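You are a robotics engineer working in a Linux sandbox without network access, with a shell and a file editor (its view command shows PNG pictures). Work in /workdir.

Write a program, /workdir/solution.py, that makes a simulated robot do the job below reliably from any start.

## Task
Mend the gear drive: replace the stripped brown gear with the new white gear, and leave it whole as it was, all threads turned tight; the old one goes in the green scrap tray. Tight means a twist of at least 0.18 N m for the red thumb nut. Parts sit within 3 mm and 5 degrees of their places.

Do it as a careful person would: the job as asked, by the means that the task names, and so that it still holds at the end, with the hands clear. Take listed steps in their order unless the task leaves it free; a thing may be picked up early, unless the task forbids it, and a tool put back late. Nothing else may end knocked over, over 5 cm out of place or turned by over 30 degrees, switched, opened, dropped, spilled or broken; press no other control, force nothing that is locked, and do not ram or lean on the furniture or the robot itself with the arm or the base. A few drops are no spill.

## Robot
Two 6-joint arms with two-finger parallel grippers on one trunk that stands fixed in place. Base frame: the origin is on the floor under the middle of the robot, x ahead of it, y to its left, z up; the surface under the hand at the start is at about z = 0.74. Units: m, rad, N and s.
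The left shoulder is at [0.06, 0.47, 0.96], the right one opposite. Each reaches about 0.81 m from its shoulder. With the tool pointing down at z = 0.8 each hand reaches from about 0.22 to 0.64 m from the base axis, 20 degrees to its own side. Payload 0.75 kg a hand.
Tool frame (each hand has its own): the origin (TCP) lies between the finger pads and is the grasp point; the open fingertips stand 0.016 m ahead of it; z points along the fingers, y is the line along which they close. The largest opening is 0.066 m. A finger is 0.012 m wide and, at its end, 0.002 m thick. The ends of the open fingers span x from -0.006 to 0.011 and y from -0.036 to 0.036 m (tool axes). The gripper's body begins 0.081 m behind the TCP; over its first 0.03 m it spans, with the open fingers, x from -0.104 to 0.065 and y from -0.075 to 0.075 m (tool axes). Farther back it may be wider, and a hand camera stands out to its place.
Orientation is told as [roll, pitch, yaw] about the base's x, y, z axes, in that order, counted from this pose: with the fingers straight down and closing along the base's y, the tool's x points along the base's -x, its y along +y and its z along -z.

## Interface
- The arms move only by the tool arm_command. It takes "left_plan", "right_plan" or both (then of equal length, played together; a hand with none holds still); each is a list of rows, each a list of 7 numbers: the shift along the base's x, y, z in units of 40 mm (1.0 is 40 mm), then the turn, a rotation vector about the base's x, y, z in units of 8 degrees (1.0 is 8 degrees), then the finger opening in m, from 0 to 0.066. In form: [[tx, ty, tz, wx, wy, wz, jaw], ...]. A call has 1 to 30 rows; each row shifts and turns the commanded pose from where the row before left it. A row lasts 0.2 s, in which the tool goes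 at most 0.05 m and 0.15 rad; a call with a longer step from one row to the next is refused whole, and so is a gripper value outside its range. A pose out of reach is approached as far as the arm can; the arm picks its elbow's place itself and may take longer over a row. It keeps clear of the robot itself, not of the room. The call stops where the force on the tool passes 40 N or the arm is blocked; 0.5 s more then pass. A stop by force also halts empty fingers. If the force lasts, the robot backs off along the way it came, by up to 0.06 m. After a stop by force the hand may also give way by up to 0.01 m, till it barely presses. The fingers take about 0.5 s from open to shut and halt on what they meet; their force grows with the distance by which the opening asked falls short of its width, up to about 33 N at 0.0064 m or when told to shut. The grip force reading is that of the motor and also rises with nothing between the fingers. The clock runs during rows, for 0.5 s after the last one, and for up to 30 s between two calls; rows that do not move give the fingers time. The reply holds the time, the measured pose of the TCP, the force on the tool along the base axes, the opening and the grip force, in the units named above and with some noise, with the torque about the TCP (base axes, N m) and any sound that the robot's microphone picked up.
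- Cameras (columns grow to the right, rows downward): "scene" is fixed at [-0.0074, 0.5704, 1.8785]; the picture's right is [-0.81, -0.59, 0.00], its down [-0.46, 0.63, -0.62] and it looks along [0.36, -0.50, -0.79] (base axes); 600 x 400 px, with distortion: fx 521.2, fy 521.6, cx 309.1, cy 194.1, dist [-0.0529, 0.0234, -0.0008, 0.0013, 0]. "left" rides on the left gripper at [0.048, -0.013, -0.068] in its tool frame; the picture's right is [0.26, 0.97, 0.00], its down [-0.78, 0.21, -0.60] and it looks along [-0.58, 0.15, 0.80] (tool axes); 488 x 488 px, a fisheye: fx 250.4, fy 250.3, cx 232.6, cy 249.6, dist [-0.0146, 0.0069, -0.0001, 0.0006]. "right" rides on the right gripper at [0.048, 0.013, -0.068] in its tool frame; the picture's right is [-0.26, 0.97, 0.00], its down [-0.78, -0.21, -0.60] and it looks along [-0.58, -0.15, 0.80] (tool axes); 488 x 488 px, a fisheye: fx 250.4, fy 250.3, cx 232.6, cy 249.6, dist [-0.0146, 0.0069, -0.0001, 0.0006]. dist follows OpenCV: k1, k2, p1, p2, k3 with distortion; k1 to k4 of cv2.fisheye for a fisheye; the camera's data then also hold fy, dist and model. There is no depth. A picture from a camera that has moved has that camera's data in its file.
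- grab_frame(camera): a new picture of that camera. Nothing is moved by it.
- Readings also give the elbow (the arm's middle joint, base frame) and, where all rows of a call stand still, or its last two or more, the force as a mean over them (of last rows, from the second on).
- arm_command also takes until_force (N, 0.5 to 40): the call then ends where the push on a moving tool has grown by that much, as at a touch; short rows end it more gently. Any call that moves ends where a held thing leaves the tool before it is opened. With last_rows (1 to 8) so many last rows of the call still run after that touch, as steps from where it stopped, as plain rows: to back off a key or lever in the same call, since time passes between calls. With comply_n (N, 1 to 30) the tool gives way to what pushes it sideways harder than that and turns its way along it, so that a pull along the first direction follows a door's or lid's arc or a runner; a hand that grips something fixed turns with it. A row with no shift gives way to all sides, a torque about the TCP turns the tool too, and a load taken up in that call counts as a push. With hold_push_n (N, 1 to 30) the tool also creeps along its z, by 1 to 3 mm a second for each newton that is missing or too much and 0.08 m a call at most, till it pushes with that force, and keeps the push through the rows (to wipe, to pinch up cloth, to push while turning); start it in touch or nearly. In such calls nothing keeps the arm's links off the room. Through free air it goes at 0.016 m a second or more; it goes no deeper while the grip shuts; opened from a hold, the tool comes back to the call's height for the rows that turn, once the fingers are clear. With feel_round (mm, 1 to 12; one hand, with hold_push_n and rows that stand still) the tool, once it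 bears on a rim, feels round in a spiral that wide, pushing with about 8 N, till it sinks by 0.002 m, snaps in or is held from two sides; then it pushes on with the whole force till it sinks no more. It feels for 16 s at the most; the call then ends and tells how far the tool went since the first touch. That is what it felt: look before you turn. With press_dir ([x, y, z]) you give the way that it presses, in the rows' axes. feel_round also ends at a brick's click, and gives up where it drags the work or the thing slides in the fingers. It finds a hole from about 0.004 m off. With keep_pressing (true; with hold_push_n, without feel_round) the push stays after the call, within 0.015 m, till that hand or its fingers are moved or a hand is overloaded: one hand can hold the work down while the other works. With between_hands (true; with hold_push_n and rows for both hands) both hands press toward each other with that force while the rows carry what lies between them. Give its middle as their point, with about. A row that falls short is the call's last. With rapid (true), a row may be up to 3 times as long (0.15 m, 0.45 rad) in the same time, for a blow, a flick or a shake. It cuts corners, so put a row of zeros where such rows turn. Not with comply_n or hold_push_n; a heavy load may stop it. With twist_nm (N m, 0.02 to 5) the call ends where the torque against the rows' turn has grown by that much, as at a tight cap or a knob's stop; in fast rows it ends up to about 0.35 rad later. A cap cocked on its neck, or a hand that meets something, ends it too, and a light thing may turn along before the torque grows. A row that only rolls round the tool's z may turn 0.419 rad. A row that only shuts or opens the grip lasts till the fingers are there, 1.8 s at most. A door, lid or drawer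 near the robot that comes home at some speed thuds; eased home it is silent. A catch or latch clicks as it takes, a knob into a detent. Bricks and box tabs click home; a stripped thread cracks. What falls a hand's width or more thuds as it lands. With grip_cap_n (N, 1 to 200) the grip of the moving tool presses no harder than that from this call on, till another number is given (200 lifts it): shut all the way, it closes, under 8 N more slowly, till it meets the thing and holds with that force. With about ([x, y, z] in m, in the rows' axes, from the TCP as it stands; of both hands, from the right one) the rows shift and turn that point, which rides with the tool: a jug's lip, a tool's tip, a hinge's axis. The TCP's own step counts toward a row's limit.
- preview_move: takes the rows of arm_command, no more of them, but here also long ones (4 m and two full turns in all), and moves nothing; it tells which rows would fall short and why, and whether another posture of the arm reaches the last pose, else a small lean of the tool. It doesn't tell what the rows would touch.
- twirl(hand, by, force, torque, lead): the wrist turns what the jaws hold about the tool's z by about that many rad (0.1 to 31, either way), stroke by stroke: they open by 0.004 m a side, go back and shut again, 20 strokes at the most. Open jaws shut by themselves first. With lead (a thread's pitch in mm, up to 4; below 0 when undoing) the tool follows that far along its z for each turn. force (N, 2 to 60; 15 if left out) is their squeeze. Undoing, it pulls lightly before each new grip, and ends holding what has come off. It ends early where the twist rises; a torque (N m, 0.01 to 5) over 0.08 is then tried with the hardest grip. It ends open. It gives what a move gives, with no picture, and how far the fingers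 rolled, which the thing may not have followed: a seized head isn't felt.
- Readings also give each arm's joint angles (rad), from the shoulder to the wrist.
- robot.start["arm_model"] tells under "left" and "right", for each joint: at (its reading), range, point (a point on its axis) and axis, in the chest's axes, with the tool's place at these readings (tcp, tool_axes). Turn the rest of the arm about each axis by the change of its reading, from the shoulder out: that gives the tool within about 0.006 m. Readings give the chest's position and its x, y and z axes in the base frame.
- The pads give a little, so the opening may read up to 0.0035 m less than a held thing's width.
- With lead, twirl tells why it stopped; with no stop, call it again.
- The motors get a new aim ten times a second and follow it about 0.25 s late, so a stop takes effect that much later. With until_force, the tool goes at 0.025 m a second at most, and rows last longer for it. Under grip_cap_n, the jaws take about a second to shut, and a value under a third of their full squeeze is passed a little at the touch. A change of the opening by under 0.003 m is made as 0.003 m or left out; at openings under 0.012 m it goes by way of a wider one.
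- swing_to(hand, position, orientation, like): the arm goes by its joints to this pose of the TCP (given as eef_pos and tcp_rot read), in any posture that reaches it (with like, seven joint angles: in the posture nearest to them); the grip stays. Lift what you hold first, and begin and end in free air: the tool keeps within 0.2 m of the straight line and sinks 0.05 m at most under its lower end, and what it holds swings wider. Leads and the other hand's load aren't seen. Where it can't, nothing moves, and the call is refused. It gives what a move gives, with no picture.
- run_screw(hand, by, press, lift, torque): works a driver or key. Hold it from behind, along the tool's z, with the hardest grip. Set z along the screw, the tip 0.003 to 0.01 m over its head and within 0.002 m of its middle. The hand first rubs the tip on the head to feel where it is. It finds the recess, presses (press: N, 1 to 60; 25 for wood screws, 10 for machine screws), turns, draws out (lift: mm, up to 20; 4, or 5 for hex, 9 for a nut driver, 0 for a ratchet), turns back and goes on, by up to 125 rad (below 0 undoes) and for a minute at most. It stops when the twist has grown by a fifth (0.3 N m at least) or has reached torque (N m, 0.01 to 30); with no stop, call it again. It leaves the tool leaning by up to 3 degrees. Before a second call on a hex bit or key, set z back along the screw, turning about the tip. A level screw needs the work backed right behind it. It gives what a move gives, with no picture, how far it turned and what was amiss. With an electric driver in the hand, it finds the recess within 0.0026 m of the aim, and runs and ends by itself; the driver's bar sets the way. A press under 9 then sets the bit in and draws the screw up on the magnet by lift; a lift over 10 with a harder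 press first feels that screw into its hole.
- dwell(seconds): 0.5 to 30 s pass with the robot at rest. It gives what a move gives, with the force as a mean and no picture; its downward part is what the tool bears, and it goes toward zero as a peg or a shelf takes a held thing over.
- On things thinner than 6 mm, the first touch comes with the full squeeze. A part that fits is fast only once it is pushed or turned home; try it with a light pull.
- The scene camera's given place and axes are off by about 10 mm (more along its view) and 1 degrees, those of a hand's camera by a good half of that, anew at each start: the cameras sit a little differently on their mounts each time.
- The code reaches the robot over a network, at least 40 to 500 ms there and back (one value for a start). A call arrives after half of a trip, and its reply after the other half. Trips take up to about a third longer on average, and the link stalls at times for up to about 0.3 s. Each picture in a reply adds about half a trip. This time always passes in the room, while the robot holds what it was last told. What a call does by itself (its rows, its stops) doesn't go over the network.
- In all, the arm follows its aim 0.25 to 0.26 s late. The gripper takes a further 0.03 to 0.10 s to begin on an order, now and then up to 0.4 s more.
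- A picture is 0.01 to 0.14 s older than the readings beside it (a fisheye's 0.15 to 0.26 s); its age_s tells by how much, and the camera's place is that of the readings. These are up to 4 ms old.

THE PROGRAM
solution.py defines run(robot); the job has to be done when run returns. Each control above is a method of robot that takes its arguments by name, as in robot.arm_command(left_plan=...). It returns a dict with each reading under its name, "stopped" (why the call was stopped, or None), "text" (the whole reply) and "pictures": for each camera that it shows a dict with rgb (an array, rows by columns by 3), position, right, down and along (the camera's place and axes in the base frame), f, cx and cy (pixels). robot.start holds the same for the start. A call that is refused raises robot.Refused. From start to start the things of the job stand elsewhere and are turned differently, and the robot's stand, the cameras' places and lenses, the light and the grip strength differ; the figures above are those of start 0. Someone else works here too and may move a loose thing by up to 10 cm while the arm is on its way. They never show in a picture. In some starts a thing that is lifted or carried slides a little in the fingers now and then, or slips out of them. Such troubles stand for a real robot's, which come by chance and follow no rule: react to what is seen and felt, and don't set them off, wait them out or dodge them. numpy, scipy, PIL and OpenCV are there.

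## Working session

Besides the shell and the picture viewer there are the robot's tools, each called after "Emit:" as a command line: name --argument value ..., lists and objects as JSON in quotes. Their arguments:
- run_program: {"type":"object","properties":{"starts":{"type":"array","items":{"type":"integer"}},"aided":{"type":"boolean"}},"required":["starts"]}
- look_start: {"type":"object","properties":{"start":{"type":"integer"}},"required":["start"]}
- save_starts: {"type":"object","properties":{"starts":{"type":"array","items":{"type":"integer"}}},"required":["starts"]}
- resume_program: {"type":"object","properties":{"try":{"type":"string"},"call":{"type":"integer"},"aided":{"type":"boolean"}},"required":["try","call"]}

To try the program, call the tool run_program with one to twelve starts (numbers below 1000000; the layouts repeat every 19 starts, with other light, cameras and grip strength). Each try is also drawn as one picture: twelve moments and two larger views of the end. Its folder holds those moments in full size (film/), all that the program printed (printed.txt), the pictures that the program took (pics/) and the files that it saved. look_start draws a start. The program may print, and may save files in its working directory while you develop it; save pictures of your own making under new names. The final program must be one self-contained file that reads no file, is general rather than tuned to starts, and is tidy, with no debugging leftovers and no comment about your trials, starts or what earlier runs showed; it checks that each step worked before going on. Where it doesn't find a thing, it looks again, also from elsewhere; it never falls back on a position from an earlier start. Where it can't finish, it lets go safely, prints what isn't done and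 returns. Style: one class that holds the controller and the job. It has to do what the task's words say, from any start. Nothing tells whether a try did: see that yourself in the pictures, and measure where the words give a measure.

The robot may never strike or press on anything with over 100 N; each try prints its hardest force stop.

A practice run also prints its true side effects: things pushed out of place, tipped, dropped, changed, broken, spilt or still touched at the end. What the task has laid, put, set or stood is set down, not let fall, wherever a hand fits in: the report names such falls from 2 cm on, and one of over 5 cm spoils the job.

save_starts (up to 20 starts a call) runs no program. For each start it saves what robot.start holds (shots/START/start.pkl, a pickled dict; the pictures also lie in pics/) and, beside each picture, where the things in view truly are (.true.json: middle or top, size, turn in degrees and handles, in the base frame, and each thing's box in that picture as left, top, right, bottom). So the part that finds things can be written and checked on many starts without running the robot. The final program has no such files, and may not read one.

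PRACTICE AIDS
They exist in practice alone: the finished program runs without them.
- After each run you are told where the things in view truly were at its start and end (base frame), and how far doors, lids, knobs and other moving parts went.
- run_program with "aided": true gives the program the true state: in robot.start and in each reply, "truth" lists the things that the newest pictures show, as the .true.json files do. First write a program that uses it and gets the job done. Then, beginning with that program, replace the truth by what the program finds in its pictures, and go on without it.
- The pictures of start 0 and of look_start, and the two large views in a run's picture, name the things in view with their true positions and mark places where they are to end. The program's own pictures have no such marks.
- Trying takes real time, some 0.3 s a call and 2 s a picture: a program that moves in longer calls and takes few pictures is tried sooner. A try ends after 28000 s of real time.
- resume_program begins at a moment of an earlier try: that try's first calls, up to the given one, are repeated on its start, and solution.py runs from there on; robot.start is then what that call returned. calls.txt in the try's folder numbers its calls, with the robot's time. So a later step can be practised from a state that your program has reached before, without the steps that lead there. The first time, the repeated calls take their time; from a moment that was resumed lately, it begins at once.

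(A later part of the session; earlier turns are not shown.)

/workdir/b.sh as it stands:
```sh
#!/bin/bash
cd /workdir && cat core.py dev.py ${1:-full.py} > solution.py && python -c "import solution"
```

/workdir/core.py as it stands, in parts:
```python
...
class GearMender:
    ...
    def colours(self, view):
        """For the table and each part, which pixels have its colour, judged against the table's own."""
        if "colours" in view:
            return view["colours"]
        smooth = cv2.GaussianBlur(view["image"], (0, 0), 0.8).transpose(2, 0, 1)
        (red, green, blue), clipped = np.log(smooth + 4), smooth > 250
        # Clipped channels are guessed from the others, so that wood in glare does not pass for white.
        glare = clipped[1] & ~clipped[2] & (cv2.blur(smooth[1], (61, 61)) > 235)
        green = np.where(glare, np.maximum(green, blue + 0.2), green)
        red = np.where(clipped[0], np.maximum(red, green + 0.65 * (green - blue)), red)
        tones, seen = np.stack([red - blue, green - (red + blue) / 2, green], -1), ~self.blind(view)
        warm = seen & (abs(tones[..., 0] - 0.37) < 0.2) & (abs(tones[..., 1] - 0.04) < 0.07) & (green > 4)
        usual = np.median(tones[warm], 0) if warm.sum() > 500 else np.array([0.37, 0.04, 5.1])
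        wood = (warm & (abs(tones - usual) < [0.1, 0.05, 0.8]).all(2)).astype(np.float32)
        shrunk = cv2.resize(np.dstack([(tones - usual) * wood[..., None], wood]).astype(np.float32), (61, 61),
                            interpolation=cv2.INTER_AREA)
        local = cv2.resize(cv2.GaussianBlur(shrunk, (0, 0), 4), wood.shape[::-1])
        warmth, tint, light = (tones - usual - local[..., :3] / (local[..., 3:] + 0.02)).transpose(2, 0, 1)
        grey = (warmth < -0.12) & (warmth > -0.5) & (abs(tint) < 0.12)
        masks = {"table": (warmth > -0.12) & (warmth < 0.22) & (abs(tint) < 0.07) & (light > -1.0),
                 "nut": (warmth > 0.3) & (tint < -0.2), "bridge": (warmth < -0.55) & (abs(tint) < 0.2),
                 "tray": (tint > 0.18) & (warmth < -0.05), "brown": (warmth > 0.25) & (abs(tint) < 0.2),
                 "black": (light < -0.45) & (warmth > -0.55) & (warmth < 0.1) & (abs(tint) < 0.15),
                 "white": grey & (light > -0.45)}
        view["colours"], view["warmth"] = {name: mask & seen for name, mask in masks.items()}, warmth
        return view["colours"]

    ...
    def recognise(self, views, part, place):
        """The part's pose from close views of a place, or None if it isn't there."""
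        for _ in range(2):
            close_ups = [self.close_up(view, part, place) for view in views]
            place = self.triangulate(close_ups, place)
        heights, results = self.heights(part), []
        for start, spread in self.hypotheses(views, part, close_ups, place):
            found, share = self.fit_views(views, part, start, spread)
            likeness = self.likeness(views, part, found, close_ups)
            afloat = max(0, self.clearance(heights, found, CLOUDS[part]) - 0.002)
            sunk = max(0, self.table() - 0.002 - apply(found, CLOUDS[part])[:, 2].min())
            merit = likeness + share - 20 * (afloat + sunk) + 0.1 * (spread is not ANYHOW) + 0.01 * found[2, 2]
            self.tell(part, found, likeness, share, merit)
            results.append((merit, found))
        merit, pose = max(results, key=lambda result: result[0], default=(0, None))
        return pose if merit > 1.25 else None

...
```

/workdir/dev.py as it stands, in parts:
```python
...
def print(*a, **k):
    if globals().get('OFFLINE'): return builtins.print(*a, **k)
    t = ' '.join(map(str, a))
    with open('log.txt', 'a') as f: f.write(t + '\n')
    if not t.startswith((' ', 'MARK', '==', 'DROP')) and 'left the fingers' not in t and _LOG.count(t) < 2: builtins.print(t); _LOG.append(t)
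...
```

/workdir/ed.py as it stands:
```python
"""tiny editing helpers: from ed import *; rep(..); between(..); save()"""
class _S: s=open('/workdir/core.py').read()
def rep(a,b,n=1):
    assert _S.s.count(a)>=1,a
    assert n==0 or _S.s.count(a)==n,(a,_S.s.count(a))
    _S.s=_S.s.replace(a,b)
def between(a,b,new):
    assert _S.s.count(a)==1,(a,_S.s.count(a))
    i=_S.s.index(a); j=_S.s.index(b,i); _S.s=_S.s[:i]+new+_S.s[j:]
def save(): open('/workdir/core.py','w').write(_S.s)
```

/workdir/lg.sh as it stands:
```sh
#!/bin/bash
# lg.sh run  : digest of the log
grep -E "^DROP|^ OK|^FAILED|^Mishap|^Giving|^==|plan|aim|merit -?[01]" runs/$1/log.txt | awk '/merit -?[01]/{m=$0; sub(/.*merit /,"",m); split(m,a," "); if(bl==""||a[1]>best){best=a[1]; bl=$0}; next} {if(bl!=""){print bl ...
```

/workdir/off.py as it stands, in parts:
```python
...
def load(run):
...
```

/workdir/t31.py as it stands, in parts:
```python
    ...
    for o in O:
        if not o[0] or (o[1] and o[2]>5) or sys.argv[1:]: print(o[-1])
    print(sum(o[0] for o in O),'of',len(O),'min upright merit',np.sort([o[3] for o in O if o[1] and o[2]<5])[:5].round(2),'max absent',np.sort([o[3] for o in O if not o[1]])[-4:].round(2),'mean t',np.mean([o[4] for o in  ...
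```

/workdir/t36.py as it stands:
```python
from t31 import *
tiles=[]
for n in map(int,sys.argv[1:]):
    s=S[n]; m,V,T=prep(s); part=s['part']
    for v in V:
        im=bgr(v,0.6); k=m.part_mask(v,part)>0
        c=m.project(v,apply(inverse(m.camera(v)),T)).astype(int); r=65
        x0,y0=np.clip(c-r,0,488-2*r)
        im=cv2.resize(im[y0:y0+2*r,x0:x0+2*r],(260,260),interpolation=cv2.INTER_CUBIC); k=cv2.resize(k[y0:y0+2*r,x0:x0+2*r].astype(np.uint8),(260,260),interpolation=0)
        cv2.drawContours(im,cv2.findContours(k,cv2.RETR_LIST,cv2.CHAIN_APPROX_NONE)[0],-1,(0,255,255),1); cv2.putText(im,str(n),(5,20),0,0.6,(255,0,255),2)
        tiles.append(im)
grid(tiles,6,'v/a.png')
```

View /workdir/v/a.png

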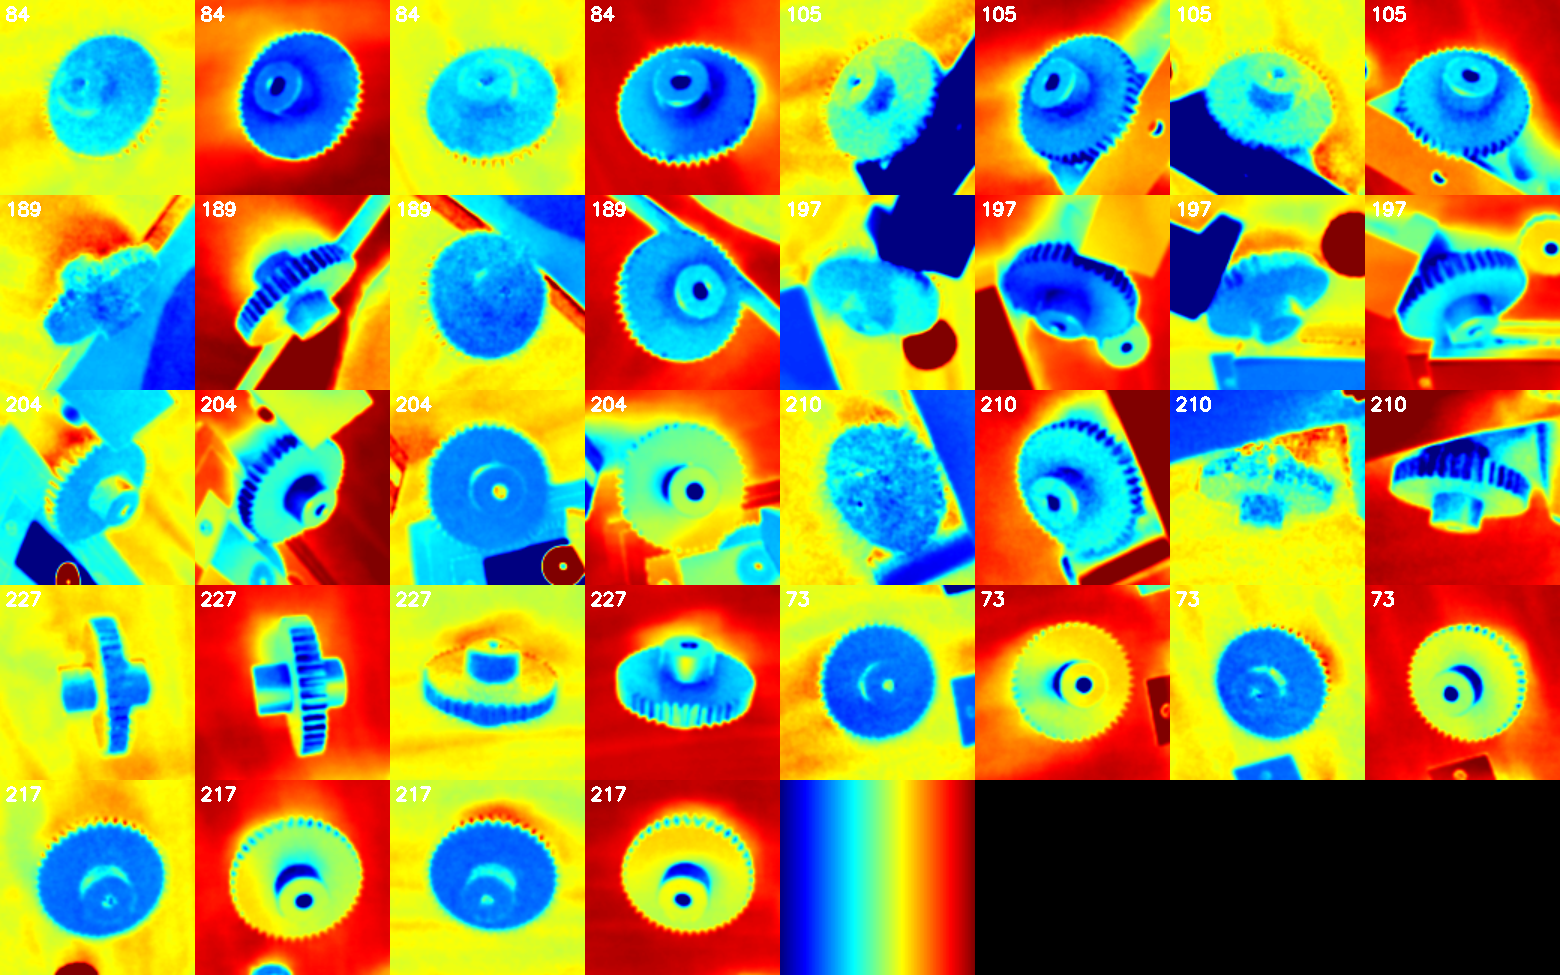

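```bash
cd /workdir && export OMP_NUM_THREADS=1 && python - <<'E'
from ed import *
rep('''"black": (light < -0.45) & (warmth > -0.55) & (warmth < 0.1) & (abs(tint) < 0.15),''','''"black": (light < -0.45) & (warmth > -0.55) & (warmth < unshaded) & (abs(tint) < 0.15),''')
rep('''        masks = {"table":''','''        unshaded = np.clip(-0.37 - 0.27 * light, -0.07, 0.1)
        masks = {"table":''')
save()
E
python t31.py $(python -c "
import pickle
S=pickle.load(open('/workdir/v/set.pkl','rb'))
print(*[i for i,s in enumerate(S) if s['part']=='black'])") | cut -c1-150; python t36.py 84 105 189 190 192 197 204 210 227
```

```text
73 ok  9_start19 black (38, 39)  ang 17 Ttilt 0 got 0 err [-1.  0.  1.] [0.88 0.66 1.64] t 1.2
84 ok  9_start20 black (99, 100)  ang 16 Ttilt 138 got 135 err [-1.  1.  2.] [0.87 0.43 1.29] t 1.0
85 ok  9_start20 black (107, 108)  ang 15 Ttilt 0 got 0 err [-1.  1.  1.] [0.9  0.65 1.65] t 1.3
95 ok  9_start21 black (34, 35)  ang 14 Ttilt 0 got 0 err [ 1. -1.  1.] [0.9  0.61 1.62] t 1.3
105 ok  9_start22 black (38, 39)  ang 12 Ttilt 120 got 119 err [-0.  1. -1.] [0.88 0.47 1.35] t 1.0
106 ok  9_start22 black (40, 41) ABSENT ang 16 Ttilt 120 got 90 err [167. -89.   2.] [0.66 0.21 0.98] t 1.4
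107 ok  9_start22 black (42, 43) ABSENT ang 13 Ttilt 120 got 0 err [  66. -137.   -8.] [0.32 0.31 0.74] t 0.5
116 ok  9_start23 black (29, 30)  ang 13 Ttilt 0 got 0 err [-1. -0.  1.] [0.89 0.64 1.64] t 1.4
123 ok  9_start31 black (30, 31) ABSENT ang 13 Ttilt 26 got 90 err [ 125. -409.   11.] [0.62 0.2  0.93] t 1.5
124 ok  9_start31 black (32, 33) ABSENT ang 16 Ttilt 26 got 0 err [  24. -463.    2.] [0.31 0.22 0.65] t 0.5
125 ok  9_start31 black (35, 36) ABSENT ang 19 Ttilt 26 got 0 err [  56. -189.    1.] [0.12 0.24 0.48] t 0.4
145 ok  0_start24 black (101, 102)  ang 47 Ttilt 0 got 0 err [1. 1. 1.] [0.87 0.64 1.63] t 1.5
163 ok  0_start25 black (105, 106) ABSENT ang 48 Ttilt 180 got 0 err [ -71. -103.    1.] [0.35 0.27 0.73] t 0.5
164 ok  0_start25 black (109, 110)  ang 47 Ttilt 180 got 180 err [-1. -1.  1.] [0.82 0.67 1.58] t 1.4
172 ok  0_start27 black (42, 43)  ang 47 Ttilt 0 got 0 err [-1.  0.  1.] [0.88 0.67 1.66] t 1.5
187 ok  0_start37 black (96, 97) ABSENT ang 49 Ttilt 132 got 69 err [  52. -398.   19.] [0.6  0.23 0.84] t 1.1
188 ok  0_start37 black (98, 99) ABSENT ang 46 Ttilt 132 got 0 err [ -41. -456.   -1.] [0.33 0.25 0.7 ] t 0.5
189 ok  0_start37 black (101, 102)  ang 47 Ttilt 132 got 131 err [-1. -0.  2.] [0.82 0.54 1.34] t 1.0
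190 BAD 0_start37 black (129, 130)  ang 44 Ttilt 138 got 39 err [ 1. -1.  0.] [0.59 0.36 0.96] t 1.0
191 ok  0_start37 black (131, 132) ABSENT ang 48 Ttilt 138 got 0 err [ 262. -202.   -2.] [0.34 0.24 0.69] t 0.5
192 BAD 0_start37 black (134, 135)  ang 44 Ttilt 138 got 141 err [-1. -5. -7.] [0.61 0.22 0.7 ] t 1.0
197 ok  1_start40 black (31, 32)  ang 44 Ttilt 138 got 137 err [ 1. -1.  1.] [0.87 0.49 1.34] t 1.1
198 ok  1_start40 black (33, 34) ABSENT ang 50 Ttilt 138 got 90 err [ 212. -158.    7.] [0.54 0.26 0.91] t 1.4
199 ok  1_start40 black (35, 36) ABSENT ang 43 Ttilt 138 got 0 err [ 117. -202.   -3.] [0.32 0.2  0.64] t 0.5
203 ok  1_start41 black (31, 32) ABSENT ang 47 Ttilt 27 got 0 err [-127.  -88.   -3.] [0.33 0.24 0.68] t 0.5
204 BAD 1_start41 black (33, 34)  ang 44 Ttilt 27 got 27 err [-1. -0.  0.] [0.61 0.6  1.22] t 1.0
205 ok  1_start41 black (35, 36) ABSENT ang 47 Ttilt 27 got 0 err [ -44. -123.   -3.] [0.19 0.28 0.58] t 0.5
210 ok  1_start42 black (38, 39)  ang 46 Ttilt 138 got 137 err [-1. -1.  0.] [0.82 0.54 1.35] t 1.0
211 ok  1_start42 black (40, 41) ABSENT ang 43 Ttilt 138 got 180 err [ -23. -228.   -3.] [0.35 0.28 0.72] t 0.5
212 ok  1_start42 black (42, 43) ABSENT ang 46 Ttilt 138 got 90 err [  71. -184.    8.] [0.53 0.28 0.91] t 1.1
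217 ok  1_start43 black (37, 38)  ang 46 Ttilt 0 got 0 err [-1.  1.  1.] [0.88 0.68 1.67] t 1.5
221 ok  1_start44 black (32, 33)  ang 44 Ttilt 180 got 180 err [-1.  0.  1.] [0.85 0.67 1.61] t 1.5
226 ok  1_start45 black (37, 38)  ang 43 Ttilt 0 got 0 err [-1. -0.  1.] [0.89 0.67 1.67] t 1.5
227 ok  1_start45 black (44, 45)  ang 46 Ttilt 90 got 90 err [-1.  1.  1.] [0.67 0.63 1.4 ] t 1.6
31 of 34 min upright merit [1.62 1.63 1.64 1.64 1.65] max absent [0.91 0.91 0.93 0.98] mean t 1.0
```

View /workdir/v/a.png

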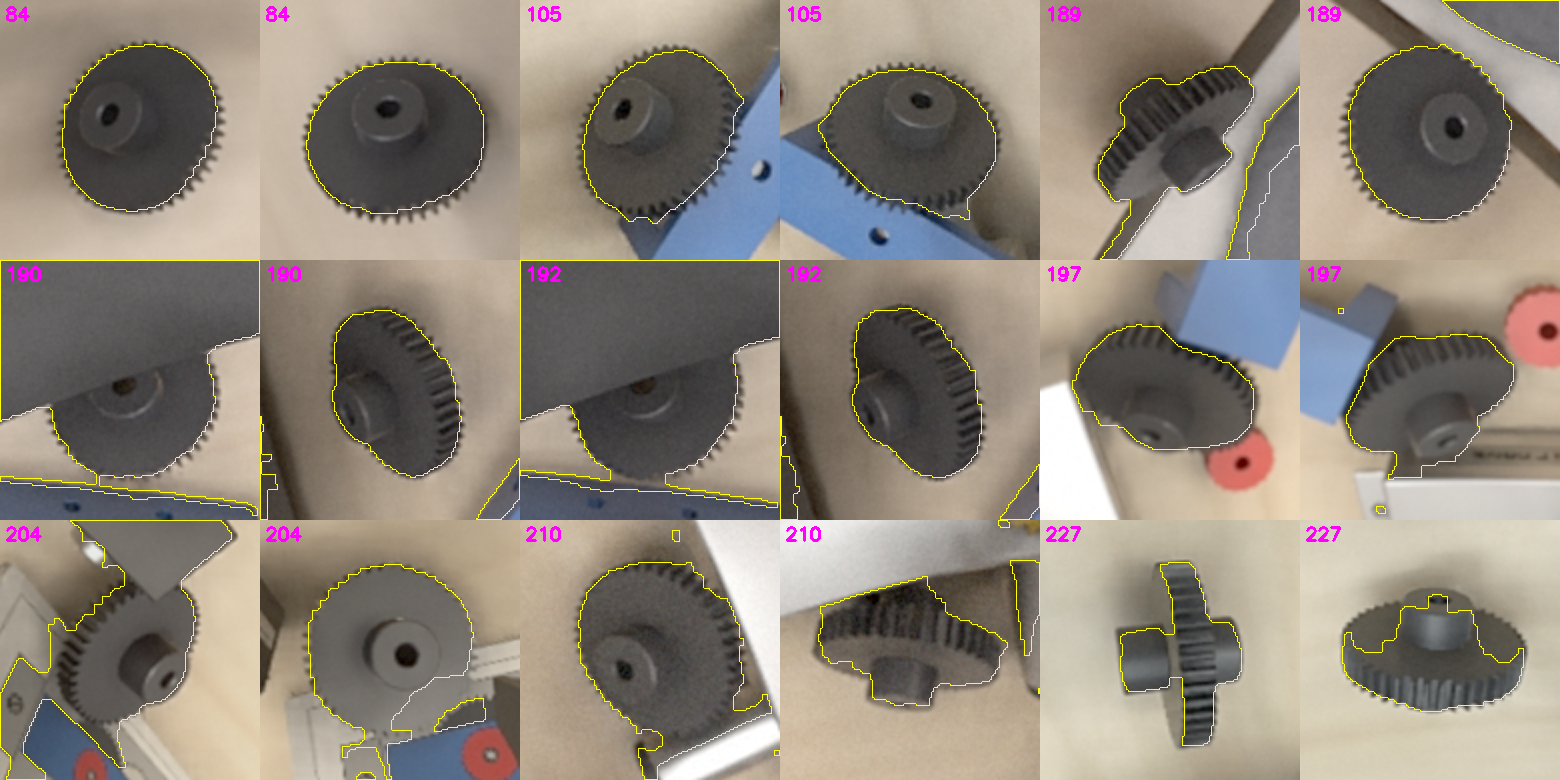

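```bash
cd /workdir && export OMP_NUM_THREADS=1 && sed -i 's/if not o\[0\] or (o\[1\] and o\[2\]>5) or sys.argv\[1:\]/if not o[0] or (o[1] and o[3]<1.35) or (not o[1] and o[3]>1.0) or sys.argv[1:]/' t31.py && time python t31.py | cut -c1-150
```

```text
84 ok  9_start20 black (99, 100)  ang 16 Ttilt 138 got 135 err [-1.  1.  2.] [0.87 0.43 1.29] t 1.0
105 ok  9_start22 black (38, 39)  ang 12 Ttilt 120 got 119 err [-0.  1. -1.] [0.88 0.47 1.35] t 1.1
170 BAD 0_start27 bridge (24, 25)  ang 41 Ttilt 90 got 90 err [-1.  0. -0.] [0.45 0.46 1.01] t 0.4
171 BAD 0_start27 bridge (27, 28)  ang 41 Ttilt 90 got 0 err [-201.   -2. -732.] [0 0 0] t 0.3
177 BAD 0_start37 bridge (27, 28)  ang 40 Ttilt 90 got 90 err [ 2. -2. -0.] [0.5  0.65 1.25] t 0.4
189 ok  0_start37 black (101, 102)  ang 47 Ttilt 132 got 131 err [-1. -0.  2.] [0.82 0.54 1.34] t 1.0
190 BAD 0_start37 black (129, 130)  ang 44 Ttilt 138 got 39 err [ 1. -1.  0.] [0.59 0.36 0.96] t 0.9
192 BAD 0_start37 black (134, 135)  ang 44 Ttilt 138 got 141 err [-1. -5. -7.] [0.61 0.22 0.7 ] t 0.9
197 ok  1_start40 black (31, 32)  ang 44 Ttilt 138 got 137 err [ 1. -1.  1.] [0.87 0.49 1.34] t 1.0
204 BAD 1_start41 black (33, 34)  ang 44 Ttilt 27 got 27 err [-1. -0.  0.] [0.61 0.6  1.22] t 0.9
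210 ok  1_start42 black (38, 39)  ang 46 Ttilt 138 got 137 err [-1. -1.  0.] [0.82 0.54 1.35] t 0.9
222 of 228 min upright merit [1.37 1.4  1.43 1.47 1.51] max absent [0.91 0.91 0.93 0.98] mean t 1.0
real	1m58.451s
user	3m51.399s
sys	0m2.205s
```

```bash
cd /workdir && for s in 43 44 45; do echo "#### $s"; ./lg.sh 021_start$s | sed -n '/== black/,$p' | cut -c1-125 | head -24; done
```

```text
#### 43
== black table
 plan black->table 0.5s ('right', (0, 0, 0.031), 'z', ([ 0., 0., -1.]), 'y', ([-0.71, 0.7 , 0. ]), 0.551)
 aim table [ 0.33 -0.1425 0.7393] tilt 0 z [ 0. 0. -1.] grip [ 3.6 0. 10.5] pitch 0.2
DROP black at [ 0.334 -0.142 0.8 ] tilt 71
Mishap: the black gear left the fingers.
 = black mid [ 0.3116 -0.1235 0.757 ] tilt 0 iou 0.92 share 0.68 merit 1.71 T [0.313, -0.12, 0.757] -89.0 0
 OK black 378.2
#### 44
== black table
 plan black->table 0.5s ('right', (0, 0, 0.031), 'z', ([ 0., 0., -1.]), 'y', ([-0.71, 0.71, 0. ]), 0.519)
 aim table [ 0.4025 -0.2425 0.738 ] tilt 0 z [ 0. -0. -1.] grip [ 3.3 0. 10.6] pitch -0.1
DROP black at [ 0.407 -0.24 0.855] tilt 71
Mishap: the black gear left the fingers.
 = black mid [ 0.4006 -0.2401 0.7558] tilt 180 iou 0.90 share 0.68 merit 1.67 T [0.399, -0.238, 0.757] 162.0 180
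 OK black 308.8
#### 45
== black table
 plan black->table 0.6s ('right', (0, 0, 0.031), 'z', ([ 0., 0., -1.]), 'y', ([-0.71, 0.7 , 0. ]), 0.559)
 aim table [ 0.4075 -0.2025 0.7382] tilt 0 z [-0.01 -0.01 -1. ] grip [2.1 0. 8.1] pitch -0.6
DROP black at [ 0.411 -0.202 0.859] tilt 71
Mishap: the black gear left the fingers.
 = black mid [ 0.4072 -0.2059 0.756 ] tilt 0 iou 0.93 share 0.66 merit 1.70 T [0.402, -0.206, 0.757] -104.0 0
 plan black->table 4.8s ('right', (0, 0, 0.004), 'z', ([-0.47, -0.34, -0.81]), 'y', ([-0.59, 0.81, -0. ]), 0.561)
 aim table [ 0.4047 -0.2125 0.7675] tilt 95 z [-0.76 0. -0.64] grip [ 2.7 0. 10. ] pitch 144.8
Mishap: the black gear did not go all the way down.
 aim table [ 0.3241 -0.2045 0.7675] tilt 95 z [-0.74 0.2 -0.64] grip [ 2.7 0. 10. ] pitch 144.8
 = black mid [ 0.308 -0.2067 0.7659] tilt 90 iou 0.87 share 0.63 merit 1.60 T [0.303, -0.208, 0.767] 75.0 90
 plan black->table 1.7s ('right', (0, 0, 0.031), 'z', ([ 0.54, -0.22, -0.81]), 'y', ([ 0.24, 0.97, -0.09]), 0.335)
 aim table [ 0.3935 -0.21 0.7403] tilt 12 z [-0.68 -0.01 -0.73] grip [3.6 0. 9.6] pitch -54.6
 OK black 410.5
```

```bash
cd /workdir && python - <<'E'
from ed import *
rep("return pose if merit > 1.25 else None","return pose if merit > 1.15 else None")
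save()
E
./b.sh
```

```text
(no output)
```

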